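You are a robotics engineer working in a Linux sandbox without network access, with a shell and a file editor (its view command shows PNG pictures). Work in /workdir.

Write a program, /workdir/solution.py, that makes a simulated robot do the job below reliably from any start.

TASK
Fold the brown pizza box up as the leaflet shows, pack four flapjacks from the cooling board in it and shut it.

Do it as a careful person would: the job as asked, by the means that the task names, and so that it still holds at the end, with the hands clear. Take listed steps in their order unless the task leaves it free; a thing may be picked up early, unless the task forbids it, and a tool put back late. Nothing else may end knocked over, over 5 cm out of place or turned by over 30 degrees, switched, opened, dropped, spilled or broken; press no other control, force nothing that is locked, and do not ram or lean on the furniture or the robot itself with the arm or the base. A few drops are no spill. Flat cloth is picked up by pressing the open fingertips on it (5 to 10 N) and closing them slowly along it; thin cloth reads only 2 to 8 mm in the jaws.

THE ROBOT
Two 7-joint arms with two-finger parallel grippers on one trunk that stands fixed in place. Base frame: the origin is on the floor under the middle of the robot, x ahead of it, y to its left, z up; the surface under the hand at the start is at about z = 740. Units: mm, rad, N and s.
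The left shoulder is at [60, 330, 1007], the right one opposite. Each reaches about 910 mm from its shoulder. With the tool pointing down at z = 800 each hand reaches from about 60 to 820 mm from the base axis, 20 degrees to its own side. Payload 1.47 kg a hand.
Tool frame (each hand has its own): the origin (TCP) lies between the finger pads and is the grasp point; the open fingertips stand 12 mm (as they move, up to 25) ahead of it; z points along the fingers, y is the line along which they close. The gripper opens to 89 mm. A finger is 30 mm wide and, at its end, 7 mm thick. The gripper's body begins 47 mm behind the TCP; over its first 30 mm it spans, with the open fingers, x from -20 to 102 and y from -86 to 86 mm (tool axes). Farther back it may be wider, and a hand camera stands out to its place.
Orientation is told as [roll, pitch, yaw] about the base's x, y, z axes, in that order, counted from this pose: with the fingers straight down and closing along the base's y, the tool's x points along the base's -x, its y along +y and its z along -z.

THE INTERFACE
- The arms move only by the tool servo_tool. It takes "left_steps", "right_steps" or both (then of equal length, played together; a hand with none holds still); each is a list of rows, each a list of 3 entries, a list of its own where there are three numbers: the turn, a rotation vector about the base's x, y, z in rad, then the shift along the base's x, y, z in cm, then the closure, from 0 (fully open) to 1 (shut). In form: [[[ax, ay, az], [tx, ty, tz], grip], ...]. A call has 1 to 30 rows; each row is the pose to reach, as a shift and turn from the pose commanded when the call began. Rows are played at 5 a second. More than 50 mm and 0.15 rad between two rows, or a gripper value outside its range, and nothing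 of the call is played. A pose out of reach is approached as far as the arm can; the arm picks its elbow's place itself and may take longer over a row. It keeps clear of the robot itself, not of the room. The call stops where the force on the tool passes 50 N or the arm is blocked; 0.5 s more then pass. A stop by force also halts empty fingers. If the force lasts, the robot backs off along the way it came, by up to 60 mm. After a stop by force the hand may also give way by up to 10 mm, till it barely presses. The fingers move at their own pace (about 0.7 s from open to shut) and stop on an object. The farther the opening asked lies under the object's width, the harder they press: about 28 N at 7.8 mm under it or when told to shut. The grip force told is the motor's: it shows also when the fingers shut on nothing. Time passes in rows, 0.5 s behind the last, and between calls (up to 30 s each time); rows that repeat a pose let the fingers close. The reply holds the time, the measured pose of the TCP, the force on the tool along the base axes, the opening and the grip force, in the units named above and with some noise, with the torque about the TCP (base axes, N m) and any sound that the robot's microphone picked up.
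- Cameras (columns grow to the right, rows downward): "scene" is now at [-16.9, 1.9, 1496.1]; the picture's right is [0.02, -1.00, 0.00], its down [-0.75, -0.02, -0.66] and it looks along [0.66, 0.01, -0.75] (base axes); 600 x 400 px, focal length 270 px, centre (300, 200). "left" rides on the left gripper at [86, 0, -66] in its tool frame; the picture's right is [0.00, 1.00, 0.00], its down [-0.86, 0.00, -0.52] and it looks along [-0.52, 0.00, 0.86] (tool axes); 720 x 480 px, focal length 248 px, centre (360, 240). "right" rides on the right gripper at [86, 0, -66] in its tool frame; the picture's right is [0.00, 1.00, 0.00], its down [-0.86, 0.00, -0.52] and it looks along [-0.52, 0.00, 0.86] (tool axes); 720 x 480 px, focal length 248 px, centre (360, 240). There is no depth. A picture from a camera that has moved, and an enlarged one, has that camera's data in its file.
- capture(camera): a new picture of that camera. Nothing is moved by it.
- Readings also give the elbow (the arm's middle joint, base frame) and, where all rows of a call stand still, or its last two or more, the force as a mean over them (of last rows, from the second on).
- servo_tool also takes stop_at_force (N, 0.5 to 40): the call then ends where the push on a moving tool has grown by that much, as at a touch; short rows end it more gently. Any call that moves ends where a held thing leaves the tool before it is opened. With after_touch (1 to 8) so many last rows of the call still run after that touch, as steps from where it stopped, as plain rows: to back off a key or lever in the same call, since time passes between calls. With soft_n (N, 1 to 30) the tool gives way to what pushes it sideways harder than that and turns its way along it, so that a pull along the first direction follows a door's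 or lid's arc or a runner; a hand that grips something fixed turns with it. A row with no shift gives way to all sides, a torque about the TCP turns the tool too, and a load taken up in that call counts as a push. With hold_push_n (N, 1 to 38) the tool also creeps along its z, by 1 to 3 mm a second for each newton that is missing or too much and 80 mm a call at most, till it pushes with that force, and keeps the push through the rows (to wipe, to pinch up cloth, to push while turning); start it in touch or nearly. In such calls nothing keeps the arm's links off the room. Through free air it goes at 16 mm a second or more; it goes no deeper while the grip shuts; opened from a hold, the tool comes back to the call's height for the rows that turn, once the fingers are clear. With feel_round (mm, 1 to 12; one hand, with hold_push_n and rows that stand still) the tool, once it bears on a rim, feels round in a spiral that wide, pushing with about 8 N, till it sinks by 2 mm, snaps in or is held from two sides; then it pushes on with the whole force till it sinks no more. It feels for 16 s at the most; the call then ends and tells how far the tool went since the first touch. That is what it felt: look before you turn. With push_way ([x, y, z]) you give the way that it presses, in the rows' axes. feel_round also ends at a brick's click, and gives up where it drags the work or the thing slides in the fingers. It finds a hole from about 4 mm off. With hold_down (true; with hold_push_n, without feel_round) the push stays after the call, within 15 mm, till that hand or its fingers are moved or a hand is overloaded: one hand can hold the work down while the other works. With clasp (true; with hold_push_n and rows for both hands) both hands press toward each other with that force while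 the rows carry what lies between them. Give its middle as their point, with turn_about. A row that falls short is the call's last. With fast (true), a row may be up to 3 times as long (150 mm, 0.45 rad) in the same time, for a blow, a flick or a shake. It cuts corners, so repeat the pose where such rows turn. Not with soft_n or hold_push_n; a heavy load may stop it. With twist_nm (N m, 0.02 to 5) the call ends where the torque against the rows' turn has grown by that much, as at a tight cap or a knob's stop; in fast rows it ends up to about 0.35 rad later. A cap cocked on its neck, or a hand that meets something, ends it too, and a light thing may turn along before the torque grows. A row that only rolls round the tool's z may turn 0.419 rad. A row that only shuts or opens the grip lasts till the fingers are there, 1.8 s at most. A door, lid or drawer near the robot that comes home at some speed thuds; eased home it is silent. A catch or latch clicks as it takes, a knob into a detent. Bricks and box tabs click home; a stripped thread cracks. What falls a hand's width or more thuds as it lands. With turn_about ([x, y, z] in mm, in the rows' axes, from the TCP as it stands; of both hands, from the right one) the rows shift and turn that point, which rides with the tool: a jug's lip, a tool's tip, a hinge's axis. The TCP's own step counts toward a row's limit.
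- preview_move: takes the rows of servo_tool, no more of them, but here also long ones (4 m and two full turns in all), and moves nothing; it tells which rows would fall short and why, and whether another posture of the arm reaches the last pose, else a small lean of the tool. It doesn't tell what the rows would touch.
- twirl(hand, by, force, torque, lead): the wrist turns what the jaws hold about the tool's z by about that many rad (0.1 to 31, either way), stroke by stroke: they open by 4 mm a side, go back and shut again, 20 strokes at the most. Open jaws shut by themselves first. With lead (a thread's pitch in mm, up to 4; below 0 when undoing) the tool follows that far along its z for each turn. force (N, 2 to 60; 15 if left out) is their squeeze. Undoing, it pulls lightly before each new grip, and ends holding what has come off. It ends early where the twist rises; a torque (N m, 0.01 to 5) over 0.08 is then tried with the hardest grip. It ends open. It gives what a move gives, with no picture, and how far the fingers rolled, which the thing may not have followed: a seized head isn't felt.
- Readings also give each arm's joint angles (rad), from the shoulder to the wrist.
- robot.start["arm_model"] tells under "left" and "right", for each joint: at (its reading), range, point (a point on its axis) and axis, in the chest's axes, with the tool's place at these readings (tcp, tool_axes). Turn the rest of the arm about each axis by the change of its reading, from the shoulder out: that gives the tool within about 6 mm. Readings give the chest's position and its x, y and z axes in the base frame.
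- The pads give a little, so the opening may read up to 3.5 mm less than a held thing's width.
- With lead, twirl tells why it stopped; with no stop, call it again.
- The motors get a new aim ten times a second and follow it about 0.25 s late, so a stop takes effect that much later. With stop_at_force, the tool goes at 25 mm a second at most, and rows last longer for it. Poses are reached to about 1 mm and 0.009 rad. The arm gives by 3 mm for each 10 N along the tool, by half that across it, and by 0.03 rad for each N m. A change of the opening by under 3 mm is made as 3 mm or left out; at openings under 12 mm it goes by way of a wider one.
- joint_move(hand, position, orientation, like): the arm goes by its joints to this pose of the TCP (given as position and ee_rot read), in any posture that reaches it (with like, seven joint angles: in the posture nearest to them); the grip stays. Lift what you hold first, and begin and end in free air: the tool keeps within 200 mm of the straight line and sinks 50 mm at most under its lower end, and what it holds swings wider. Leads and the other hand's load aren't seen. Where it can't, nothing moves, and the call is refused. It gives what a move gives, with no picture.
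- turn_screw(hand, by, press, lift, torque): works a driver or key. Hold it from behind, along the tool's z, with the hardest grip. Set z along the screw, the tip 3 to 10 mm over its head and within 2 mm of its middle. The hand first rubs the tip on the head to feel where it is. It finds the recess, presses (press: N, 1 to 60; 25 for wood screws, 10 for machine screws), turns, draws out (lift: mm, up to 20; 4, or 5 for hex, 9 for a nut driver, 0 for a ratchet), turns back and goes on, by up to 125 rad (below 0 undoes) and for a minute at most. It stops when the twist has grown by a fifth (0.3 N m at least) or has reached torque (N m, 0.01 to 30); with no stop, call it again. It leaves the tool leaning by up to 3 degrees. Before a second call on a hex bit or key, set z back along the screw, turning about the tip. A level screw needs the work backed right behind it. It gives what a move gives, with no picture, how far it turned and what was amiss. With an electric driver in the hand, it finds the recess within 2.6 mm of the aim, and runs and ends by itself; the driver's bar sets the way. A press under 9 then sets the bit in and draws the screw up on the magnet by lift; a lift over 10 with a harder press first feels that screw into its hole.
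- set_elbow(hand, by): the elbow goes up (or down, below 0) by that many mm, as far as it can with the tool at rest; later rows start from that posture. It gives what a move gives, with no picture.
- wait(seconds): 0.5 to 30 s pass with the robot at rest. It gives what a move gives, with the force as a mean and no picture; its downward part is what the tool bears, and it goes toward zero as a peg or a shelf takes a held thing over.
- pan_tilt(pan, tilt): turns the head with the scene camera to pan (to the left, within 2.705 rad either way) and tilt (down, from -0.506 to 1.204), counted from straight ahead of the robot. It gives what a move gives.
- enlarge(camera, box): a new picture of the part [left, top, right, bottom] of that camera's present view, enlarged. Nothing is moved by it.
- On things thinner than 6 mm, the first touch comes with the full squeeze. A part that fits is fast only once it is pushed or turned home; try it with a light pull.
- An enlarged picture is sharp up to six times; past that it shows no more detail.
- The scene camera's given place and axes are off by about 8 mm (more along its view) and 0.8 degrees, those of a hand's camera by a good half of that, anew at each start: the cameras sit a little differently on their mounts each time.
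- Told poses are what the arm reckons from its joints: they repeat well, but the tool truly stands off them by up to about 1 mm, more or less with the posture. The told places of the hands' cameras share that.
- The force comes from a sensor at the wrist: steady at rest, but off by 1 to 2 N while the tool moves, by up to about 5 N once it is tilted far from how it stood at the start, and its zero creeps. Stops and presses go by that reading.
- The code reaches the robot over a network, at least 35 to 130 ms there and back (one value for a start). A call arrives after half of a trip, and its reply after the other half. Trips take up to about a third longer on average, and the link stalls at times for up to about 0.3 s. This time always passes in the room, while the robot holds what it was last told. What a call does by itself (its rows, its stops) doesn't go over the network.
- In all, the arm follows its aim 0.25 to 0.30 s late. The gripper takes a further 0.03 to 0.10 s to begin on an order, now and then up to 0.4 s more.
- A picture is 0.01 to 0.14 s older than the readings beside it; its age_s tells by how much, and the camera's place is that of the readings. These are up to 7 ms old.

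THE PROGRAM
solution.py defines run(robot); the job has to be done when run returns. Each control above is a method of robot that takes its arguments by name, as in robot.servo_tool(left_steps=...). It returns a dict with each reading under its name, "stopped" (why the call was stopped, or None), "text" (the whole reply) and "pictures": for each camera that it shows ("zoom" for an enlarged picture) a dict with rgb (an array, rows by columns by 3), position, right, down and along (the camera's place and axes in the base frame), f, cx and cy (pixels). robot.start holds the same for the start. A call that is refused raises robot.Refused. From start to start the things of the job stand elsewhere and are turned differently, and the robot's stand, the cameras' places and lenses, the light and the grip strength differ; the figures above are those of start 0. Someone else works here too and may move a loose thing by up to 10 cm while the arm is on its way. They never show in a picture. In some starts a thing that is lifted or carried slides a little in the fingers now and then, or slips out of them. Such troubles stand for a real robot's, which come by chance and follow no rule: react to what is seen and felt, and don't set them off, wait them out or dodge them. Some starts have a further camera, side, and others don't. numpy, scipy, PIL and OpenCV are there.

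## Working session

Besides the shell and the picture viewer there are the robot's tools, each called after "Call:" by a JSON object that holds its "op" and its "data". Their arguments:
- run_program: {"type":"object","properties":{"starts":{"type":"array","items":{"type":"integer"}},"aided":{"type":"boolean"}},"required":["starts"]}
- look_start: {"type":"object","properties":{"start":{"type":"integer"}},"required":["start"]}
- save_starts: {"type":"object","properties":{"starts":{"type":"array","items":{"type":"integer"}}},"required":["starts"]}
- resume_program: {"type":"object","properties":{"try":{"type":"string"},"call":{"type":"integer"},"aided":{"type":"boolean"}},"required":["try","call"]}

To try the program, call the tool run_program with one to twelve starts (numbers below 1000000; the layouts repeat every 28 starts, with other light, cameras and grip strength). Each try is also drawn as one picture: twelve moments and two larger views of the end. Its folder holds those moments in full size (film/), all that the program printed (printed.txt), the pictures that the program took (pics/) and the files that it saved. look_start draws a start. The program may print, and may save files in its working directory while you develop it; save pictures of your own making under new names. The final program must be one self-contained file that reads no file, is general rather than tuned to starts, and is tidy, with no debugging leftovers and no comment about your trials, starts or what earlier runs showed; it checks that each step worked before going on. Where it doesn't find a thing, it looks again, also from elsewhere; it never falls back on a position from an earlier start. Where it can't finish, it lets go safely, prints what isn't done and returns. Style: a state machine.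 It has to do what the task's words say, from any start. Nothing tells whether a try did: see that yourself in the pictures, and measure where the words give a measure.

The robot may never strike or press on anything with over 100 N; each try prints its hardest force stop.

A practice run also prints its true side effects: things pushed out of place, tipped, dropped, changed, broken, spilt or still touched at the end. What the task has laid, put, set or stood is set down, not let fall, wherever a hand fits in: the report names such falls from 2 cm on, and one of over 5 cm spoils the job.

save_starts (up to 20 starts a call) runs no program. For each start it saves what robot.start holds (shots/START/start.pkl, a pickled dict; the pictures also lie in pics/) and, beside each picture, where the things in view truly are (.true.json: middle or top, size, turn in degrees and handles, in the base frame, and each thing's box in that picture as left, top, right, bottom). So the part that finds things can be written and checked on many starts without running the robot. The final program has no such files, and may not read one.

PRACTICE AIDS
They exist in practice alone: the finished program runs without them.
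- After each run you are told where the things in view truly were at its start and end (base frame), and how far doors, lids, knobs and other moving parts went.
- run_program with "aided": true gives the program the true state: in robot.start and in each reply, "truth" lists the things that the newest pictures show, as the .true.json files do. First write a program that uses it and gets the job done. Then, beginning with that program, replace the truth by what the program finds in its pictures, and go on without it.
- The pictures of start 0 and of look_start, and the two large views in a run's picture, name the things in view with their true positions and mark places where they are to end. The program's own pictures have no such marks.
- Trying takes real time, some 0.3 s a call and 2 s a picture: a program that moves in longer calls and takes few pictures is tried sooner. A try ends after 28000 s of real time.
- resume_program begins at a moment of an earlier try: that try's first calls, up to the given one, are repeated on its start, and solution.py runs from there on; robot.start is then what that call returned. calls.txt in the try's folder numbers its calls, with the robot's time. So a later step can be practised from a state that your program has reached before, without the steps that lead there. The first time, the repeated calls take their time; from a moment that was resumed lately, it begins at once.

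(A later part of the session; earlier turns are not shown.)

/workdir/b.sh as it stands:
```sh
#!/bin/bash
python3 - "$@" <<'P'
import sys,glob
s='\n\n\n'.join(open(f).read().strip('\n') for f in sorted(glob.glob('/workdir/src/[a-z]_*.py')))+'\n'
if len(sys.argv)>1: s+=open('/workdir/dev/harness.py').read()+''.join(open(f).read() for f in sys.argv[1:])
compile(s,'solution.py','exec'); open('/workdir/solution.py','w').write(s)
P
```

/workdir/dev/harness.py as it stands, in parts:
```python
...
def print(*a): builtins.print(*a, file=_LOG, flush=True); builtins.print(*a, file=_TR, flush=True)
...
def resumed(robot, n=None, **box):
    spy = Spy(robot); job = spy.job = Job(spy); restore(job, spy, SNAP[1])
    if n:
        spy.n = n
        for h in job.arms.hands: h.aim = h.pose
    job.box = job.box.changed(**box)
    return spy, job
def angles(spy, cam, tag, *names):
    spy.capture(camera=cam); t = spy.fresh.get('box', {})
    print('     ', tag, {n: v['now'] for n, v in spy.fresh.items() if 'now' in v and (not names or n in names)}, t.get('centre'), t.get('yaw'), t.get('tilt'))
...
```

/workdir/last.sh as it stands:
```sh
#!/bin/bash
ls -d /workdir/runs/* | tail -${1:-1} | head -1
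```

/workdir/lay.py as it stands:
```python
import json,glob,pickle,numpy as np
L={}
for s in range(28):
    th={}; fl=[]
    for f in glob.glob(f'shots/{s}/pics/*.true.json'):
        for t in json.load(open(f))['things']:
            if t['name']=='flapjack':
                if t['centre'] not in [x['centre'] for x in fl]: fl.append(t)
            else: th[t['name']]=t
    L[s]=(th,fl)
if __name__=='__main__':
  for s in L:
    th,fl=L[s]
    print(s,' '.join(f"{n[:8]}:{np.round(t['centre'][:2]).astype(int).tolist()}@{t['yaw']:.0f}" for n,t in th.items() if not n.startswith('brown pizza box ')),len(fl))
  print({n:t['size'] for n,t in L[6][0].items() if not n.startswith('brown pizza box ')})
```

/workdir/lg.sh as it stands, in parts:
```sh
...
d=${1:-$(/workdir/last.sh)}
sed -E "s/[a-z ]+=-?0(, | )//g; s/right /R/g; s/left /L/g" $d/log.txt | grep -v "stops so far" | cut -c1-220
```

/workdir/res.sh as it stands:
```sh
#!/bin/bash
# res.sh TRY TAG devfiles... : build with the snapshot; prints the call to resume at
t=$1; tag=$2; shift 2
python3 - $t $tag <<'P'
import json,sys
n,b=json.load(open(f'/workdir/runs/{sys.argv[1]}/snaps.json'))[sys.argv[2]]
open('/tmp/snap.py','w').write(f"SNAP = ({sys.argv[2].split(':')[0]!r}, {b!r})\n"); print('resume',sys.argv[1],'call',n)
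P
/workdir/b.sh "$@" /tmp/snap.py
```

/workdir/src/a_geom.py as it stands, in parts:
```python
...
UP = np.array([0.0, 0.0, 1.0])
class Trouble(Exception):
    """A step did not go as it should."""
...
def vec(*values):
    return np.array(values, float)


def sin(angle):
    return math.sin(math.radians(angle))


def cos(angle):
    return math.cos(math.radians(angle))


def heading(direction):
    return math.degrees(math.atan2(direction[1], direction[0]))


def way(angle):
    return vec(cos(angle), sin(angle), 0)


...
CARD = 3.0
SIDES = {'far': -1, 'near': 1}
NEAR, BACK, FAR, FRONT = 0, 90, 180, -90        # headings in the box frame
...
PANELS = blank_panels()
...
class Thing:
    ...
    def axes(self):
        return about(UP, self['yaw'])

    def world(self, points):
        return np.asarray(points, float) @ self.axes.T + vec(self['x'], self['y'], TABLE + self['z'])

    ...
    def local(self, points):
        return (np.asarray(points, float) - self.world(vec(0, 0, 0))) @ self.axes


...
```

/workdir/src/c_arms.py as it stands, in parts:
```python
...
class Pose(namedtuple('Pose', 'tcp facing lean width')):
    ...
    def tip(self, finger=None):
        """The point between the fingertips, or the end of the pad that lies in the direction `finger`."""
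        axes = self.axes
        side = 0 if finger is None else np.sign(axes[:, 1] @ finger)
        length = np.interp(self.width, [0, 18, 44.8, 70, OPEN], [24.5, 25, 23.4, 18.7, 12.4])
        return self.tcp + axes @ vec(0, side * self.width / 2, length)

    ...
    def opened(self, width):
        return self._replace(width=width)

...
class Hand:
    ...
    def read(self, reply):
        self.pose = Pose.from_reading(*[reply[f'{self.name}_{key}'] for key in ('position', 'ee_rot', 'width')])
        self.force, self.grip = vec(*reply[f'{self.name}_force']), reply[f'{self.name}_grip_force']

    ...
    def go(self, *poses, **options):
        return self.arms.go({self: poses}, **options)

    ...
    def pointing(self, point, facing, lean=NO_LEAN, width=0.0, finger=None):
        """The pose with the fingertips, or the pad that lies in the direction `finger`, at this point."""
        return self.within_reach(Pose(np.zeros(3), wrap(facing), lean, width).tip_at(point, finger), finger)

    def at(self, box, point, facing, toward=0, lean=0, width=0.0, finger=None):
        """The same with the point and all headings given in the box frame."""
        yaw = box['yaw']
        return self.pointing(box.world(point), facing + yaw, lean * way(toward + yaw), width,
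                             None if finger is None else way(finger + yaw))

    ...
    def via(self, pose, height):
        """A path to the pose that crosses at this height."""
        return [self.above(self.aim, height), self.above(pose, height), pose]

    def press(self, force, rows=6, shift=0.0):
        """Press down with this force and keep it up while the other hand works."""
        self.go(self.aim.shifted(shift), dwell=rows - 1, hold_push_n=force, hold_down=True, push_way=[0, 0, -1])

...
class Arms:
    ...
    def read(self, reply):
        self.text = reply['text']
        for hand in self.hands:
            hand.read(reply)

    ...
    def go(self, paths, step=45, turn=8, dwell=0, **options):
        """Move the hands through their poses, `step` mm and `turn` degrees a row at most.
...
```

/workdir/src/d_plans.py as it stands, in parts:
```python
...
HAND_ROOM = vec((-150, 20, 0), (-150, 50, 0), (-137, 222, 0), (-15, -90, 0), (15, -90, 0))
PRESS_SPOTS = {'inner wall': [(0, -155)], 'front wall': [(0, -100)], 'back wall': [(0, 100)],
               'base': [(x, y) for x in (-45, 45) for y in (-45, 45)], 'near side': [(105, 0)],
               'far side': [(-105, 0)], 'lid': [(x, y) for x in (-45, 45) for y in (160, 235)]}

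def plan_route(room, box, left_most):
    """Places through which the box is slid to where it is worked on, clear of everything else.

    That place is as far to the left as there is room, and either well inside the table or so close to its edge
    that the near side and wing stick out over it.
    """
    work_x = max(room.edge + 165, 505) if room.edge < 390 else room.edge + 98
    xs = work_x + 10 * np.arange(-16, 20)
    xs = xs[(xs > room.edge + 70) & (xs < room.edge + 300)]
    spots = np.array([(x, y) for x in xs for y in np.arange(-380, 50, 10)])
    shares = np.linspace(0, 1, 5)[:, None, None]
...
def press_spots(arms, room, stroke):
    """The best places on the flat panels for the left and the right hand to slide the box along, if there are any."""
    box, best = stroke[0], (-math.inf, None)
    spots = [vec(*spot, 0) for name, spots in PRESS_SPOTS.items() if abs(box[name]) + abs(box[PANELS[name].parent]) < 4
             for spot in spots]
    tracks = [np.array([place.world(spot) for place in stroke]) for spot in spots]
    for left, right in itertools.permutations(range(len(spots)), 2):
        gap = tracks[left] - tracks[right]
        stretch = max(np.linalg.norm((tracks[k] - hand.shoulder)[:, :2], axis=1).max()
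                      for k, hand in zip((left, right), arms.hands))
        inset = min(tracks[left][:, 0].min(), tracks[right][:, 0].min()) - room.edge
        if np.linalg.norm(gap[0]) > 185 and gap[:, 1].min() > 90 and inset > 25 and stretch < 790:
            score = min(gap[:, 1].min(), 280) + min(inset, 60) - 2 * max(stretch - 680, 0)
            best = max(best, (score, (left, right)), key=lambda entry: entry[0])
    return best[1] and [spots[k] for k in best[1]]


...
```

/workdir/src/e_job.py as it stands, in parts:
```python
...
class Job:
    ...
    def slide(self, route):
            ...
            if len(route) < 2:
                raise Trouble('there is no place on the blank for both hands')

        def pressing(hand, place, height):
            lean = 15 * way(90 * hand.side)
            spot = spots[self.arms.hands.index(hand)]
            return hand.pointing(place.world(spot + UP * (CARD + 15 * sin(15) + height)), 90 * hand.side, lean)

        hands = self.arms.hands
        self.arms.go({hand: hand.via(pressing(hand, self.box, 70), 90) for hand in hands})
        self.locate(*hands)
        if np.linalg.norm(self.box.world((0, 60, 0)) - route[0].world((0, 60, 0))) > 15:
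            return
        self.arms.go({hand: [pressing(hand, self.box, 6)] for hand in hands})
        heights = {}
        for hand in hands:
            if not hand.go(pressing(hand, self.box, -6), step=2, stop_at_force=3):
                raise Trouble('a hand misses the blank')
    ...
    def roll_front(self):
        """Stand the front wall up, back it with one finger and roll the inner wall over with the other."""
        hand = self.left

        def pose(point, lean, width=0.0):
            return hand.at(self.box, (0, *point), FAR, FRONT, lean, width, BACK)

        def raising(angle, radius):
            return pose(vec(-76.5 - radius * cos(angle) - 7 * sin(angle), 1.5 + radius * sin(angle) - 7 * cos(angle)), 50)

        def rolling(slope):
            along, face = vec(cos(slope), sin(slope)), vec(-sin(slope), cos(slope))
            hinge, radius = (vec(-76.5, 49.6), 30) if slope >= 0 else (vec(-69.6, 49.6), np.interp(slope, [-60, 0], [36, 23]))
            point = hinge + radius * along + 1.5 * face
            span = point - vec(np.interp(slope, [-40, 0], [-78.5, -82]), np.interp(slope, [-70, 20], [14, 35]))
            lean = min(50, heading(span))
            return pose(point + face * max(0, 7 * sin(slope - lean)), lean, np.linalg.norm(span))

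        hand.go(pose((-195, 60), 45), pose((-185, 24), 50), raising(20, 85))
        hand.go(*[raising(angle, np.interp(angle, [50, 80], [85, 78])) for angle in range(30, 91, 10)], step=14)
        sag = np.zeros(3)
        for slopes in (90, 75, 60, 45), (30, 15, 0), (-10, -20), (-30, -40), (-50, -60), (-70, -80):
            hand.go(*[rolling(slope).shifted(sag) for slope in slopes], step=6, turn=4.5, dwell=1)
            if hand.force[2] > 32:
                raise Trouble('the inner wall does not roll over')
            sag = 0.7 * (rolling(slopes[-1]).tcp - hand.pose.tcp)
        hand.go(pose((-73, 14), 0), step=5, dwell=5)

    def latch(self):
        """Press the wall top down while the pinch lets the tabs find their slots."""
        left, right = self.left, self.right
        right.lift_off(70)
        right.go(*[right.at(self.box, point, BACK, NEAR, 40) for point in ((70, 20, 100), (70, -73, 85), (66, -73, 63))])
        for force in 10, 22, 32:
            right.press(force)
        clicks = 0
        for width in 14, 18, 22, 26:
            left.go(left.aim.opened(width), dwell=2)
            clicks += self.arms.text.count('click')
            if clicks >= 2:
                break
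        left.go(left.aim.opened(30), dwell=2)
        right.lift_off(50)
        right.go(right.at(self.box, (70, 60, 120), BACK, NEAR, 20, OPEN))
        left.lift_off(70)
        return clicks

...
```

View /tmp/m.png

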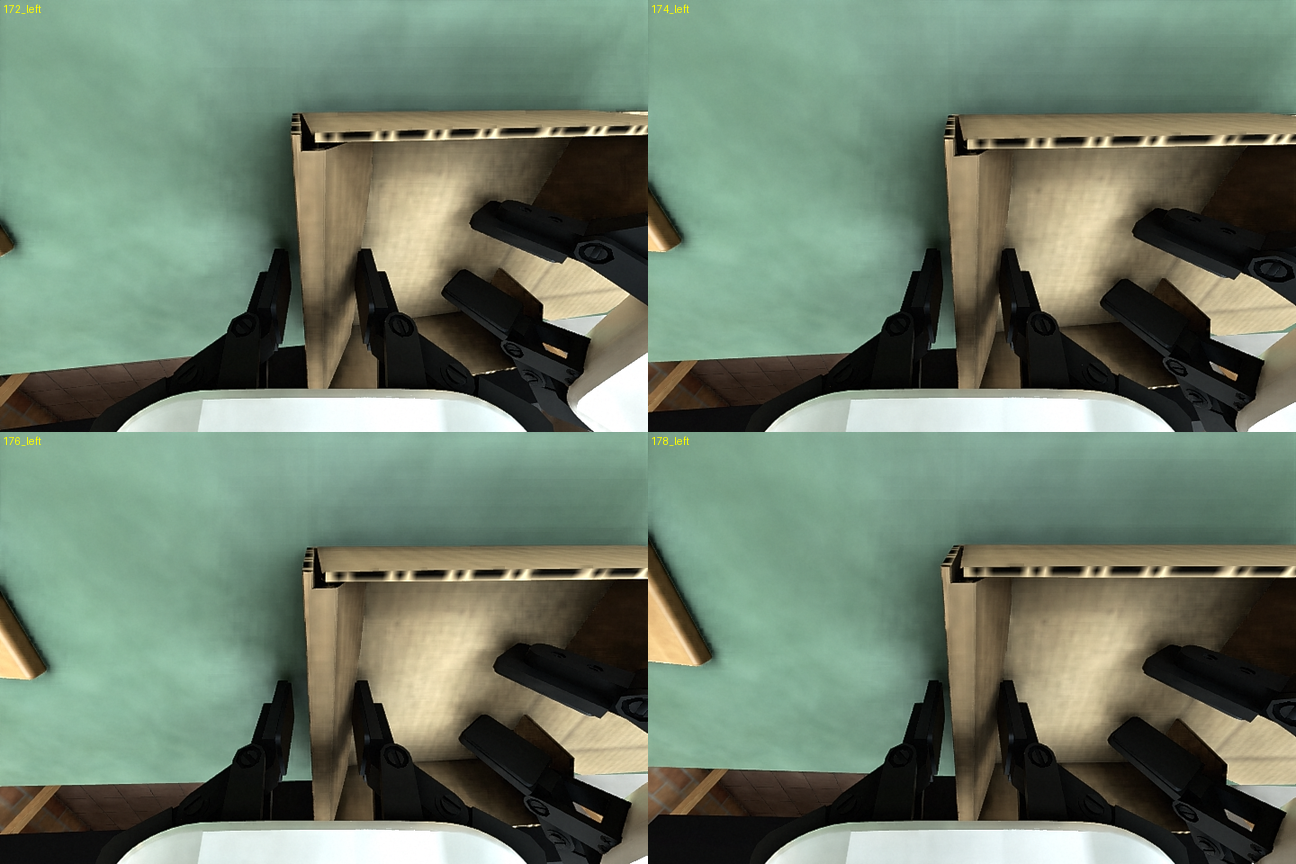

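```bash
cd /workdir; grep -l "^shut" runs/0[34]*/log.txt; for d in $(grep -l "^shut" runs/0[34]*/log.txt | tail -2); do echo == $d; sed -n '/^-20/,$p' $d | sed -E "s/[a-z ]+=-?0(, | )//g; s/(right|left) [a-z ]+=[0-9-]+,? //g" | grep -v "^off \[" | cut -c1-170 | head -24; done
```

```text
runs/031_start15/log.txt
runs/032_start15/log.txt
runs/040_start6/log.txt
== runs/032_start15/log.txt
== runs/040_start6/log.txt
-20 t=164 tip [  1.  -57.7  42.7] w 43.2 F [ 4.8  0.5 19. ] other [ 0.4 -0.1 28.4]
     wall top=52, inner wall=43, front wall=92,| [522.0, -136.0, 741.0] -167.0 0
  (left) stopped in row 4 (left hand): the held thing left the tool; the commanded pose is now the measured one
-40 t=167 tip [  0.1 -65.5  18.6] w 36.0 F [0.4 1.6 2.2] other [ 1.4 -0.6 31.3]
     wall top=67, inner wall=78, front wall=87, right front ear=89,| [522.0, -136.0, 741.0] -167.0 0
-60 t=168 tip [  0.9 -66.4  17.1] w 29.2 F [-0.1  2.4  1.3] other [ 1.3 -0.7 31.3]
     wall top=71, inner wall=83, front wall=88, left front ear=89,| [522.0, -136.0, 741.0] -167.0 0
-80 t=170 tip [  1.2 -71.2  14.3] w 17.7 F [1.2 3.4 1.1] other [ 1.3 -0.8 31.2]
     wall top=71, inner wall=100, front wall=89, left front ear=90,| [522.0, -136.0, 741.0] -167.0 0
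shut t=172 tip [  1.2 -72.7  13.9] w 9.2 F [0.  5.3 0.2] other [ 1.3 -0.8 31.3]

     inner wall=110, wall top=70, front wall=90, left front ear=90,| [522.0, -136.0, 741.0] -167.0 0
down t=174 tip [  1.1 -72.7  13.9] w 9.2 F [ 4.  -1.6 14.5] other [ 0.8 -0.6 30.6]

     inner wall=110, wall top=70, front wall=90, left front ear=90,| [522.0, -136.0, 741.0] -167.0 0
off t=177 tip [  1.3 -74.3  89.9] w 30.3 F [-0.   0.4 -0.2] other [ 1.1 -0.8 31.4]
inner wall=63, wall top=39, front wall=51, | [522.0, -136.0, 741.0] -167.0 0
```

```bash
cd /workdir; cat > dev/r3.py <<'E'
def run(robot):
    spy, job = resumed(robot, 136, x=520, y=-80, yaw=184.2)
    hand = job.left; K = ('front wall', 'wall top', 'inner wall')
    def pose(point, lean, width=0.0):
        return hand.at(job.box, (0, *point), FAR, FRONT, lean, width, BACK)
    job.right.aim = job.right.aim.opened(50); job.right.press(22)
    try:
        for p, lean, w in (((-43, 18), 8, 38), ((-48, 12), 5, 36), ((-52, 7), 0, 34), ((-56, 10), 0, 34), ((-58, 14), 0, 34), ((-61, 17), 0, 34), ((-65, 20), 0, 34), ((-69, 21), 0, 34), ((-73, 22), 0, 34)):
            hand.go(pose(p, lean, w), step=4, dwell=1); angles(spy, 'left', p, *K)
        hand.go(pose((-73, 17), 0), step=5, dwell=5); angles(spy, 'left', 'shut', *K)
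        print(job.latch()); angles(spy, 'right', 'end')
    except Trouble as e: print(e, job.arms.text)
E
./res.sh 061_start19 FRONT dev/r3.py
```

```text
resume 061_start19 call 121
```

Call:
{"op": "resume_program", "data": {"try": "061_start19", "call": 136, "aided": true}}

```text
start 19: the program ran to its end; ended at 291 s after 35 calls; force stops 0; side effects: none; picture: runs/063_start19/film.png
truly, at the start (base frame, mm): brown pizza box middle [648.0, -78.0, 741.0], turned -168.0 degrees; flapjack middle [723.0, 179.0, 759.0], turned -88.0 degrees; brown pizza box inside top [648.0, -80.0, 743.0], turned -168.0 degrees; flapjack middle [648.0, 208.0, 759.0], turned -98.0 degrees; flapjack middle [801.0, 197.0, 759.0], turned -96.0 degrees; flapjack middle [569.0, 190.0, 759.0], turned -92.0 degrees; brown pizza box right side middle [544.0, -100.0, 741.0], turned to -0.0 degrees (shut 90.0, open 0.0); brown pizza box right back ear middle [565.0, -198.0, 741.0], turned to 0.0 degrees (shut 90.0, open 0.0); brown pizza box right front ear middle [523.0, 0.0, 741.0], turned to -0.0 degrees (shut 90.0, open 0.0); brown pizza box right lid wing middle [596.0, -293.0, 741.0], turned to 0.0 degrees (shut 90.0, open 0.0); brown pizza box back wall middle [669.0, -177.0, 741.0], turned to -0.0 degrees (shut 90.0, open 0.0); brown pizza box front wall middle [627.0, 20.0, 741.0], turned to -0.0 degrees (shut 90.0, open 0.0); brown pizza box inner wall middle [616.0, 74.0, 741.0], turned to 0.0 degrees (shut 90.0, open 0.0); cooling board middle [685.0, 194.0, 745.0], turned -94.0 degrees; brown pizza box wall top middle [621.0, 47.0, 741.0], turned to -0.0 degrees (shut 90.0, open 0.0); brown pizza box lid middle [688.0, -270.0, 741.0], turned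 to 0.0 degrees (shut 90.0, open 0.0)
truly, at the end (base frame, mm): brown pizza box middle [526.0, -78.0, 741.0], turned -176.0 degrees; flapjack middle [723.0, 179.0, 759.0], turned -88.0 degrees; brown pizza box inside top [526.0, -80.0, 743.0], turned -176.0 degrees; flapjack middle [648.0, 208.0, 759.0], turned -98.0 degrees; flapjack middle [801.0, 197.0, 759.0], turned -96.0 degrees; flapjack middle [569.0, 190.0, 759.0], turned -92.0 degrees; brown pizza box inner wall middle [520.0, 6.0, 797.0], turned to 44.1 degrees (shut 90.0, open 0.0); brown pizza box wall top middle [518.0, 27.0, 782.0], turned to 55.6 degrees (shut 90.0, open 0.0); brown pizza box front wall middle [519.0, 14.0, 760.0], turned to 51.1 degrees (shut 90.0, open 0.0); brown pizza box right front ear middle [468.0, -7.0, 766.0], turned to 86.8 degrees (shut 90.0, open 0.0); brown pizza box left front ear middle [574.0, 2.0, 768.0], turned to 83.9 degrees (shut 90.0, open 0.0); brown pizza box right back ear middle [477.0, -158.0, 766.0], turned to 84.0 degrees (shut 90.0, open 0.0); brown pizza box right side middle [444.0, -84.0, 766.0], turned to 89.4 degrees (shut 90.0, open 0.0); brown pizza box left side middle [609.0, -71.0, 766.0], turned to 85.7 degrees (shut 90.0, open 0.0); brown pizza box back wall middle [534.0, -178.0, 742.0], turned to 0.0 degrees (shut 90.0, open 0.0); brown pizza box left back ear middle [588.0, -146.0, 767.0], turned to 90.2 degrees (shut 90.0, open 0.0)
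truly, parts that move: brown pizza box right side turns from 90 (shut) to 0 (open) degrees: -0 at the start, -0 to 90 on the way, 89.4 at the end; brown pizza box right back ear turns from 90 (shut) to 0 (open) degrees: 0 at the start, 0 to 91.8 on the way, 84 at the end; brown pizza box right front ear turns from 90 (shut) to 0 (open) degrees: -0 at the start, -0 to 89.7 on the way, 86.8 at the end; brown pizza box right lid wing turns from 90 (shut) to 0 (open) degrees: 0 at the start, 0 to 0 on the way, 0 at the end; brown pizza box back wall turns from 90 (shut) to 0 (open) degrees: -0 at the start, -1 to 0.1 on the way, 0 at the end; brown pizza box front wall turns from 90 (shut) to 0 (open) degrees: -0 at the start, -0 to 90.1 on the way, 51.1 at the end; brown pizza box inner wall turns from 90 (shut) to 0 (open) degrees: 0 at the start, 0 to 77.6 on the way, 44.1 at the end; brown pizza box wall top turns from 90 (shut) to 0 (open) degrees: -0 at the start, -0 to 96.9 on the way, 55.6 at the end
```

```bash
cd /workdir; cut -c1-190 $(./last.sh)/trace.txt
```

```text
  137 t=253 press L  [ -0.  -64.9  21.4] w35.6 g1 F [0.8 1.7 2.9] R* [ 0.9 29.5  9.8] w52.0 g6 F [-0.2 -0.5 22.8]
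  138 t=254  L* [ -0.5 -62.8  14.3] w38.8 g1 F [0.7 1.4 2.1] R  [ 0.9 29.5  9.8] w52.0 g7 F [-0.4 -0.7 22.5]
      (-43, 18) {'inner wall': 53.5, 'wall top': 90.4, 'front wall': 87.9} [520.0, -80.0, 741.0] -176.0 0
  140 t=256  L* [ -0.7 -67.3   9.3] w36.4 g1 F [0.3 1.9 2.7] R  [ 0.9 29.5  9.8] w52.0 g7 F [-0.  -0.5 22.6]
      (-48, 12) {'front wall': 88.6, 'inner wall': 57.2, 'wall top': 96.5} [520.0, -80.0, 741.0] -176.0 0
  142 t=257  L* [ -0.8 -68.8   7.4] w34.0 g2 F [0.3 3.6 4.4] R  [ 0.9 29.6  9.7] w52.0 g7 F [ 0.2 -0.3 22.7]
      (-52, 7) {'inner wall': 61.9, 'front wall': 88.7, 'wall top': 96.9} [520.0, -80.0, 741.0] -176.0 0
  144 t=258  L* [ -0.4 -70.4   7.8] w34.8 g4 F [-1.2  9.6 -1.5] R  [ 1.1 29.1  9.8] w52.0 g7 F [ 0.3 -1.1 22.7]
      (-56, 10) {'front wall': 88.7, 'inner wall': 62.6, 'wall top': 96.4} [520.0, -80.0, 741.0] -176.0 0
  146 t=259  L* [  0.9 -72.1  11.7] w34.8 g4 F [-0.5  9.1 -1.8] R  [ 1.3 28.7  9.7] w51.6 g7 F [ 0.1 -1.5 22.5]
      (-58, 14) {'front wall': 88.7, 'inner wall': 63.0, 'wall top': 96.2} [520.0, -79.0, 741.0] -176.0 0
  148 t=261  L* [  1.5 -74.5  15.1] w34.8 g5 F [ 0.   9.9 -0.9] R  [ 1.4 28.2  9.8] w51.6 g6 F [ 0.1 -2.2 22.3]
      (-61, 17) {'wall top': 95.7, 'front wall': 88.7, 'inner wall': 63.6} [520.0, -79.0, 741.0] -176.0 0
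  150 t=262  L* [  1.7 -77.5  18.6] w35.2 g6 F [ 0.2 11.7 -1.4] R  [ 1.5 27.7  9.9] w51.2 g6 F [ 0.2 -4.2 21.7]
      (-65, 20) {'wall top': 95.2, 'front wall': 88.7, 'inner wall': 64.4} [519.0, -78.0, 741.0] -176.0 0
  152 t=263  L* [  1.1 -80.   20.6] w35.6 g7 F [-0.3 13.4 -0.5] R  [ 1.6 27.2  9.9] w51.2 g4 F [ 0.4 -5.  21.7]
      (-69, 21) {'wall top': 94.2, 'front wall': 88.7, 'inner wall': 65.7} [519.0, -76.0, 741.0] -176.0 0
  154 t=265  L* [  1.7 -82.9  22.6] w35.6 g6 F [ 0.  14.2  0.5] R  [ 2.1 26.3  9.7] w50.8 g4 F [ 0.8 -5.6 21.8]
      (-73, 22) {'wall top': 93.9, 'front wall': 88.7, 'inner wall': 66.2} [519.0, -74.0, 741.0] -176.0 0
  156 t=267  L* [ -0.1 -76.2  24.6] w18.4 g28 F [  8.8 -10.5  22.1] R  [ 1.8 27.3  9.5] w51.2 g4 F [ 0.2 -3.4 21. ]
      shut {'wall top': 87.8, 'inner wall': 73.2, 'front wall': 90.1} [520.0, -72.0, 741.0] -176.0 0
  158 t=269 latch/lift_off L  [ -1.7 -73.8  24.3] w18.0 g28 F [ 5.1 -4.8 19. ] R* [ 6.5 30.8 67.6] w56.0 g0 F [0.9 0.3 0.6]
  159 t=272 latch L  [ -2.2 -73.4  24.4] w17.6 g28 F [ 4.  -3.7 18.4] R* [ 65.7 -73.6  63.3] w0.0 g22 F [ 0.5 -0.4  0. ]
  160 t=274 latch/press L  [ -2.2 -73.6  24.4] w17.2 g28 F [ 4.4 -4.4 18.7] R* [ 65.3 -73.4  52.8] w0.0 g22 F [1.5 0.6 8.1]
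  161 t=276 latch/press L  [ -2.4 -73.8  24.4] w17.6 g28 F [ 3.6 -5.  18.8] R* [ 65.1 -73.9  52.5] w0.0 g22 F [ 6.6  3.5 21.6]
  162 t=277 latch/press L  [ -2.3 -73.9  24.2] w17.2 g28 F [ 3.4 -4.9 18.2] R* [ 65.  -74.1  52.3] w0.0 g22 F [ 9.7  5.8 31.3]
  163 t=279 latch L* [ -2.7 -73.9  24.3] w17.2 g9 F [ 1.4 -0.  -0.9] R  [ 64.7 -74.3  52.2] w0.0 g22 F [ 9.   5.1 30.9]
  164 t=281 latch L* [ -2.5 -74.5  24. ] w17.6 g1 F [-0.4 -0.6 -0.4] R  [ 64.3 -75.1  51.9] w0.0 g21 F [ 7.3  4.  30.2]
  165 t=283 latch L* [ -2.1 -74.4  24.6] w21.6 g0 F [0.2 0.4 0. ] R  [ 63.9 -75.8  51.9] w0.0 g22 F [ 7.7  3.7 32.1]
  166 t=284 latch L* [ -2.3 -74.3  24.5] w25.6 g0 F [ 0.1  0.4 -0.2] R  [ 63.5 -76.2  52. ] w0.0 g22 F [ 6.8  3.1 31.7]
  167 t=285 latch L* [ -2.9 -74.3  25. ] w29.6 g0 F [ 0.   0.3 -0.1] R  [ 62.9 -76.2  52.3] w0.0 g22 F [ 5.9  3.1 31.2]
  168 t=287 latch/lift_off L  [ -3.7 -74.1  25.3] w30.0 g0 F [-0.   1.1  1.7] R* [ 63.8 -74.4  88. ] w0.0 g22 F [ 0.6  0.1 -0.5]
  169 t=288 latch L  [ -2.4 -74.1  24.6] w30.4 g1 F [0.7 0.1 0.9] R* [ 69.8  58.8 119.8] w88.8 g0 F [ 0.5 -0.7 -0.2]
  170 t=290 latch/lift_off L* [ -3.4 -75.5  92.7] w36.0 g0 F [ 0.3  0.2 -0.3] R  [ 69.4  59.2 120.3] w88.8 g0 F [ 0.6 -0.4 -0.4]
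0
      end {'inner wall': 44.1, 'wall top': 55.6, 'front wall': 51.1, 'near front ear': 86.8, 'far front ear': 83.9, 'near back ear': 84.0, 'near side': 89.4, 'far side': 85.7, 'back wall': 0
```

```bash
cd /workdir; cat > dev/r3.py <<'E'
def run(robot):
    spy, job = resumed(robot, 132, x=520, y=-78, yaw=184.2)
    hand = job.left; K = ('front wall', 'wall top', 'inner wall', 'far side', 'near side', 'far front ear', 'near front ear')
    hand.aim = hand.aim.opened(0)
    def pose(point, lean, width=0.0):
        return hand.at(job.box, (0, *point), FAR, FRONT, lean, width, BACK)
    def rolling(slope):
        along, face = vec(cos(slope), sin(slope)), vec(-sin(slope), cos(slope))
        hinge, radius = (vec(-76.5, 49.6), 30) if slope >= 0 else (vec(-69.6, 49.6), np.interp(slope, [-60, 0], [36, 23]))
        point = hinge + radius * along + 1.5 * face
        span = point - vec(np.interp(slope, [-40, 0], [-78.5, -82]), np.interp(slope, [-70, 20], [14, 35]))
        lean = min(50, heading(span))
        return pose(point + face * max(0, 7 * sin(slope - lean)), lean, np.linalg.norm(span))
    def show(tag):
        spy.capture(camera='left'); p = hand.pose
        print('     ', tag, [round(spy.parts[n]['now']) if n in spy.fresh else None for n in K], 'in', job.box.local(p.tip(job.box.axes[:, 1]))[1:], 'out', job.box.local(p.tip(-job.box.axes[:, 1]))[1:], 'w %.1f/%.1f g%.0f' % (p.width, hand.aim.width, hand.grip), hand.force @ job.box.axes)
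    try:
        show('start')
        for slopes in (90, 75, 60), (45,), (30,), (15,), (0,), (-10,), (-20,), (-25,), (-30,), (-40,), (-50,):
            hand.go(*[rolling(slope) for slope in slopes], step=6, turn=4.5, dwell=1); show(slopes[-1])
    except Trouble as e: print(e, job.arms.text)
E
./res.sh 061_start19 FRONT dev/r3.py
```

```text
resume 061_start19 call 121
```

Call:
{"op": "resume_program", "data": {"try": "061_start19", "call": 132, "aided": true}}

```text
start 19: the program ran to its end; ended at 259 s after 23 calls; force stops 0; side effects: bake box is still touched; bake box inner is still touched; picture: runs/064_start19/film.png
truly, at the start (base frame, mm): brown pizza box middle [648.0, -78.0, 741.0], turned -168.0 degrees; flapjack middle [723.0, 179.0, 759.0], turned -88.0 degrees; brown pizza box inside top [648.0, -80.0, 743.0], turned -168.0 degrees; flapjack middle [648.0, 208.0, 759.0], turned -98.0 degrees; flapjack middle [801.0, 197.0, 759.0], turned -96.0 degrees; flapjack middle [569.0, 190.0, 759.0], turned -92.0 degrees; brown pizza box right side middle [544.0, -100.0, 741.0], turned to -0.0 degrees (shut 90.0, open 0.0); brown pizza box right back ear middle [565.0, -198.0, 741.0], turned to 0.0 degrees (shut 90.0, open 0.0); brown pizza box right front ear middle [523.0, 0.0, 741.0], turned to -0.0 degrees (shut 90.0, open 0.0); brown pizza box right lid wing middle [596.0, -293.0, 741.0], turned to 0.0 degrees (shut 90.0, open 0.0); brown pizza box back wall middle [669.0, -177.0, 741.0], turned to -0.0 degrees (shut 90.0, open 0.0); brown pizza box front wall middle [627.0, 20.0, 741.0], turned to -0.0 degrees (shut 90.0, open 0.0); brown pizza box inner wall middle [616.0, 74.0, 741.0], turned to 0.0 degrees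 (shut 90.0, open 0.0); cooling board middle [685.0, 194.0, 745.0], turned -94.0 degrees; brown pizza box wall top middle [621.0, 47.0, 741.0], turned to -0.0 degrees (shut 90.0, open 0.0); brown pizza box lid middle [688.0, -270.0, 741.0], turned to 0.0 degrees (shut 90.0, open 0.0)
truly, at the end (base frame, mm): brown pizza box middle [520.0, -80.0, 741.0], turned -176.0 degrees; flapjack middle [723.0, 179.0, 759.0], turned -88.0 degrees; brown pizza box inside top [520.0, -82.0, 743.0], turned -176.0 degrees; flapjack middle [648.0, 208.0, 759.0], turned -98.0 degrees; flapjack middle [801.0, 197.0, 759.0], turned -96.0 degrees; flapjack middle [569.0, 190.0, 759.0], turned -92.0 degrees; brown pizza box wall top middle [515.0, -5.0, 792.0], turned to 50.3 degrees (shut 90.0, open 0.0); brown pizza box inner wall middle [516.0, -23.0, 776.0], turned to 89.4 degrees (shut 90.0, open 0.0); brown pizza box front wall middle [515.0, -3.0, 766.0], turned to 88.2 degrees (shut 90.0, open 0.0); brown pizza box left front ear middle [569.0, -3.0, 768.0], turned to 89.8 degrees (shut 90.0, open 0.0); brown pizza box right front ear middle [461.0, -11.0, 768.0], turned to 89.8 degrees (shut 90.0, open 0.0); brown pizza box right back ear middle [469.0, -156.0, 767.0], turned to 91.8 degrees (shut 90.0, open 0.0); brown pizza box left back ear middle [582.0, -148.0, 767.0], turned to 93.8 degrees (shut 90.0, open 0.0); brown pizza box back wall middle [527.0, -181.0, 741.0], turned to 0.0 degrees (shut 90.0, open 0.0); brown pizza box right side middle [437.0, -86.0, 766.0], turned to 85.6 degrees (shut 90.0, open 0.0); brown pizza box left side middle [603.0, -74.0, 766.0], turned to 85.6 degrees (shut 90.0, open 0.0)
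truly, parts that move: brown pizza box right side turns from 90 (shut) to 0 (open) degrees: -0 at the start, -0 to 150.6 on the way, 85.6 at the end; brown pizza box right back ear turns from 90 (shut) to 0 (open) degrees: 0 at the start, -44.4 to 158.4 on the way, 91.8 at the end; brown pizza box right front ear turns from 90 (shut) to 0 (open) degrees: -0 at the start, -44.4 to 145.4 on the way, 89.8 at the end; brown pizza box right lid wing turns from 90 (shut) to 0 (open) degrees: 0 at the start, 0 to 0 on the way, 0 at the end; brown pizza box back wall turns from 90 (shut) to 0 (open) degrees: -0 at the start, -0 to -0 on the way, 0 at the end; brown pizza box front wall turns from 90 (shut) to 0 (open) degrees: -0 at the start, -0 to 91.8 on the way, 88.2 at the end; brown pizza box inner wall turns from 90 (shut) to 0 (open) degrees: 0 at the start, 0 to 89.4 on the way, 89.4 at the end; brown pizza box wall top turns from 90 (shut) to 0 (open) degrees: -0 at the start, -0 to 51.4 on the way, 50.3 at the end
```

```bash
cd /workdir; d=$(./last.sh); cut -c1-190 $d/log.txt; python3 - $d <<'P'
import sys,glob
from PIL import Image
fs=sorted(glob.glob(sys.argv[1]+'/pics/*_left.png'))[-10:-1]
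W=Image.new('RGB',(1260,990))
for k,f in enumerate(fs): W.paste(Image.open(f).crop((220,110,500,330)).resize((420,330),Image.LANCZOS),(420*(k%3),330*(k//3)))
W.save('/tmp/m.png')
P
```

```text
      start [82, 6, 5, 82, 84, 88, 88] in [-84.1  79.1] out [-84.1  79.1] w 0.0/0.0 g19 [ 0.8 -0.9 -0.2]
      60 [91, 14, 11, 82, 84, 96, 98] in [-64.5  77.4] out [-93.4  42.7] w 45.2/45.6 g0 [ 1.7 -2.9  2.3]
      45 [92, 26, 12, 82, 84, 101, 106] in [-56.9  73.4] out [-85.7  38.6] w 45.2/44.9 g1 [ 1.8 -2.9  3.6]
      30 [92, 41, 12, 81, 84, 101, 106] in [-51.   68.2] out [-81.3  37.4] w 43.2/43.6 g2 [ 0.7 -1.5  4.6]
      15 [92, 51, 15, 82, 84, 100, 104] in [-47.   63.3] out [-81.6  37.3] w 43.2/42.3 g1 [ 1.3 -2.7  6.3]
      0 [91, 49, 38, 82, 84, 98, 102] in [-45.7  55.5] out [-80.6  34.4] w 40.8/41.1 g1 [ 1.4 -2.3  6.9]
      -10 [91, 48, 47, 83, 84, 98, 100] in [-42.8  52.9] out [-79.3  33.8] w 41.2/41.1 g2 [ 1.8 -1.5  9.8]
      -20 [91, 50, 62, 84, 84, 95, 95] in [-40.7  46.5] out [-78.4  29.8] w 41.2/40.2 g2 [ 2.  -0.2  7.1]
      -25 [91, 50, 66, 84, 84, 94, 94] in [-39.9  44.7] out [-78.4  29. ] w 41.6/39.3 g2 [1.  0.1 7.4]
      -30 [91, 50, 72, 85, 85, 94, 94] in [-39.8  42.1] out [-77.3  28.3] w 40.0/38.3 g2 [1.3 0.7 7.5]
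      -40 [91, 49, 83, 85, 85, 93, 93] in [-41.2  36.7] out [-75.9  27. ] w 36.0/35.4 g2 [-0.1  1.6  7.7]
      -50 [88, 50, 89, 86, 86, 90, 90] in [-44.4  27.2] out [-76.5  20.9] w 32.8/32.4 g1 [0.4 1.5 3. ]
```

View /tmp/m.png

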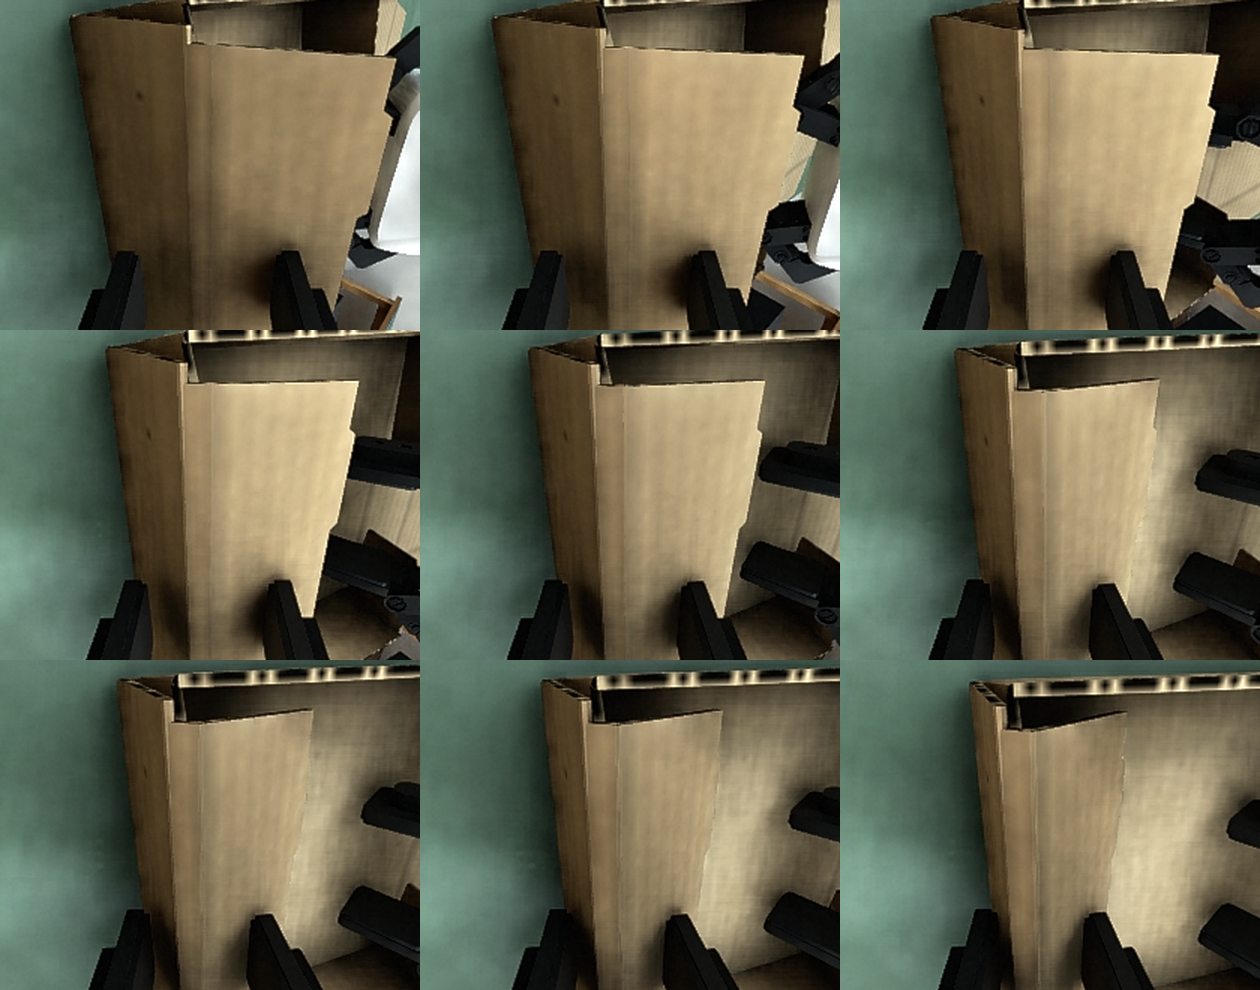

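```bash
cd /workdir; python3 - <<'P'
s=open('src/e_job.py').read()
old=s[s.index("        sag = np.zeros(3)\n"):s.index("    def latch(self):")]
new='''        hand.go(*[rolling(slope) for slope in (90, 75, 60, 45)], step=6, turn=4.5, dwell=1)
        hand.go(*[rolling(slope) for slope in (30, 15, *range(0, -81, -10))], step=3, turn=3, dwell=1)
        hand.go(pose((-73, 16), 0), step=5, dwell=5)
        if hand.pose.width > 13:
            raise Trouble('the inner wall does not roll over')

'''
s=s.replace(old,new).replace("vec(np.interp(slope, [-40, 0], [-78.5, -82]), np.interp(slope, [-70, 20], [14, 35]))","vec(np.interp(slope, [-80, -50], [-79, -83]), np.interp(slope, [-70, 20], [16, 35]))")
old=s[s.index("        def pressing(hand, place, height):"):s.index("        hands = self.arms.hands\n        self.arms.go({hand: hand.via(pressing")]
new='''        def pressing(hand, place, height):
            facing = 90 * hand.side + place['yaw'] - (route[0]['yaw'] + route[-1]['yaw']) / 2
            spot = place.world(spots[self.arms.hands.index(hand)] + UP * (CARD + 15 * sin(10) + height))
            return hand.pointing(spot - 15 * way(facing), facing, 10 * way(facing))

'''
s=s.replace(old,new)
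open('src/e_job.py','w').write(s)
s=open('src/d_plans.py').read()
old=s[s.index("PRESS_SPOTS = "):s.index("\n\ndef plan_route")]
new='''PRESS_SPOTS = {'inner wall': (0, -160), 'flap': (0, 290), 'base': (0, -45), 'lid': (0, 225),
               **{f'{which} {name}': (sign * x, y) for which, sign in SIDES.items()
                  for name, x, y in (('side', 112, 0), ('front ear', 106, -108), ('back ear', 106, 105), ('wing', 97, 215))}}
'''
s=s.replace(old,new)
old=s[s.index("    box, best = stroke[0]"):s.index("    tracks = [")]
new='''    box, best = stroke[0], (-math.inf, None)
    spots = [vec(*spot, 0) for name, spot in PRESS_SPOTS.items() if abs(box[name]) + abs(box[PANELS[name].parent]) < 4]
'''
s=s.replace(old,new)
s=s.replace("if np.linalg.norm(gap[0]) > 185 and gap[:, 1].min() > 90 and inset > 25 and stretch < 790:","if np.linalg.norm(gap[0]) > 210 and gap[:, 1].min() > 130 and inset > 25 and stretch < 770:")
s=s.replace("score = min(gap[:, 1].min(), 280) + min(inset, 60) - 2 * max(stretch - 680, 0)","score = np.linalg.norm(gap[0]) + min(gap[:, 1].min(), 280) + min(inset, 60) - 2 * max(stretch - 680, 0)")
open('src/d_plans.py','w').write(s)
P
cat t_plan.py
```

```text
import glob,json,sys,time,pickle
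for f in sorted(glob.glob('src/[a-d]_*.py')): exec(open(f).read())
from lay import L
class FH:
    def __init__(s,k): s.shoulder=vec(60,330*k,1007)
class FA: hands=(FH(1),FH(-1))
ims=[]
for s in range(28):
    fs=sorted(glob.glob(f'runs/06*_start{s}/pics/006_scene.png'))
    if fs:
        c=json.load(open(fs[0][:-4]+'.json')); c['rgb']=cv2.imread(fs[0])[:,:,::-1]
    else: c=pickle.load(open(f'shots/{s}/start.pkl','rb'))['pictures']['scene']
    if not fs and len(sys.argv)<2: continue
    v=View(Camera(.8,8),c); b,_=fit([v],search(v,Box(),range(0,360,4))[0]); room=Room(v,b); t0=time.time()
    r=plan_route(room,b,-90); dt=time.time()-t0
    im=v.overhead(np.ascontiguousarray(c['rgb']),0).copy(); im[room.distance<=0]//=2
    rest=[b]+r; st=[]
    while len(rest)>1:
        k=len(rest)
        while k>1 and not press_spots(FA,room,rest[:k]): k-=1
        if k==1: st.append('STUCK'); break
        st.append((k-1,[p[:2].astype(int).tolist() for p in press_spots(FA,room,rest[:k])])); rest=rest[k-1:]
    for p,col in [(x,(255,255,0)) for x in r[::4]]+[(r[-1],(255,0,0))]:
        cs,_=cv2.findContours(fill_hulls(MAP_SHAPE,[map_cells(q)[:,::-1] for q in p.pieces().values()]),cv2.RETR_EXTERNAL,cv2.CHAIN_APPROX_SIMPLE); cv2.drawContours(im,cs,-1,col,1)
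    im=np.ascontiguousarray(im[::-1,::-1][50:,40:420]); cv2.putText(im,str(s),(5,20),0,0.7,(255,255,255),2); ims.append(im)
    print(s,'edge %.0f'%room.edge,'goal %.0f %.0f'%(r[-1]['x'],r[-1]['y']),'minclear %.0f'%min(room.clearance(p.corners()).min() for p in r[3:]),st,'%.1fs'%dt)
while len(ims)%5: ims.append(ims[0]*0)
cv2.imwrite('/tmp/m.png',np.vstack([np.hstack(ims[i:i+5]) for i in range(0,len(ims),5)])[:,:,::-1])
```

```bash
cd /workdir; python3 - <<'P'
s=open('src/d_plans.py').read()
s=s.replace("""    box, best = stroke[0], (-math.inf, None)
""","""    box, best = stroke[0], (-math.inf, None)
    if abs(stroke[-1]['yaw'] - box['yaw']) > 76:
        return None
""")
open('src/d_plans.py','w').write(s)
P
python3 t_plan.py all | cut -c1-230
```

```text
0 edge 358 goal 524 -90 minclear 114 [(13, [[97, 215], [-106, -108]]), (12, [[112, 0], [-112, 0]]), (11, [[106, -108], [-97, 215]])] 0.8s
1 edge 458 goal 556 -200 minclear 29 [(14, [[0, -160], [-97, 215]])] 0.3s
2 edge 364 goal 530 -90 minclear 96 [(8, [[0, -160], [0, 290]])] 0.2s
3 edge 430 goal 528 -90 minclear 27 [(9, [[0, -160], [0, 290]])] 0.2s
4 edge 374 goal 538 -140 minclear 21 [(14, [[106, -108], [0, 290]])] 0.3s
5 edge 458 goal 556 -170 minclear 32 [(11, [[0, -160], [-97, 215]])] 0.2s
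6 edge 352 goal 498 -140 minclear 21 [(9, [[0, -160], [0, 290]])] 0.2s
7 edge 302 goal 505 -230 minclear 27 [(14, [[0, -160], [0, 290]])] 0.3s
8 edge 290 goal 505 -90 minclear 40 [(14, [[0, -160], [0, 290]])] 0.3s
9 edge 398 goal 496 -90 minclear 56 [(9, [[0, -160], [0, 290]])] 0.2s
10 edge 376 goal 542 -90 minclear 45 [(11, [[0, -160], [0, 290]])] 0.3s
11 edge 338 goal 505 -140 minclear 19 [(15, [[0, -160], [0, 290]])] 0.3s
12 edge 308 goal 505 -120 minclear 22 [(17, [[106, -108], [-106, 105]]), (4, [[0, -160], [0, 290]])] 0.5s
13 edge 416 goal 514 -90 minclear 24 [(18, [[0, -45], [-97, 215]])] 0.4s
14 edge 316 goal 505 -140 minclear 21 [(9, [[0, -160], [0, 290]])] 0.2s
15 edge 304 goal 505 -180 minclear 36 [(8, [[0, -160], [0, 290]])] 0.2s
16 edge 470 goal 568 -90 minclear 33 [(11, [[0, -160], [0, 290]])] 0.3s
17 edge 464 goal 562 -90 minclear 41 [(11, [[97, 215], [0, -160]]), (13, [[112, 0], [-112, 0]]), (7, [[106, -108], [-106, 105]]), (6, [[0, -160], [-97, 215]])] 0.8s
18 edge 464 goal 562 -90 minclear 36 [(8, [[0, -160], [0, 290]])] 0.2s
19 edge 412 goal 510 -90 minclear 36 [(9, [[0, -160], [0, 290]])] 0.2s
20 edge 422 goal 520 -190 minclear 35 [(11, [[106, -108], [-97, 215]]), (5, [[0, -160], [0, 290]])] 0.3s
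21 edge 416 goal 514 -90 minclear 23 [(14, [[0, -160], [-97, 215]])] 0.3s
22 edge 382 goal 548 -160 minclear 20 [(11, [[106, -108], [-97, 215]])] 0.3s
23 edge 370 goal 486 -70 minclear 18 [(11, [[0, -160], [-97, 215]])] 0.3s
24 edge 418 goal 516 -90 minclear 97 [(9, [[0, -160], [0, 290]])] 0.2s
25 edge 350 goal 504 -90 minclear 30 [(11, [[0, -160], [0, 290]])] 0.3s
26 edge 286 goal 505 -160 minclear 20 [(14, [[0, -160], [0, 290]])] 0.3s
27 edge 308 goal 505 -90 minclear 58 [(12, [[0, -160], [0, 290]])] 0.3s
```

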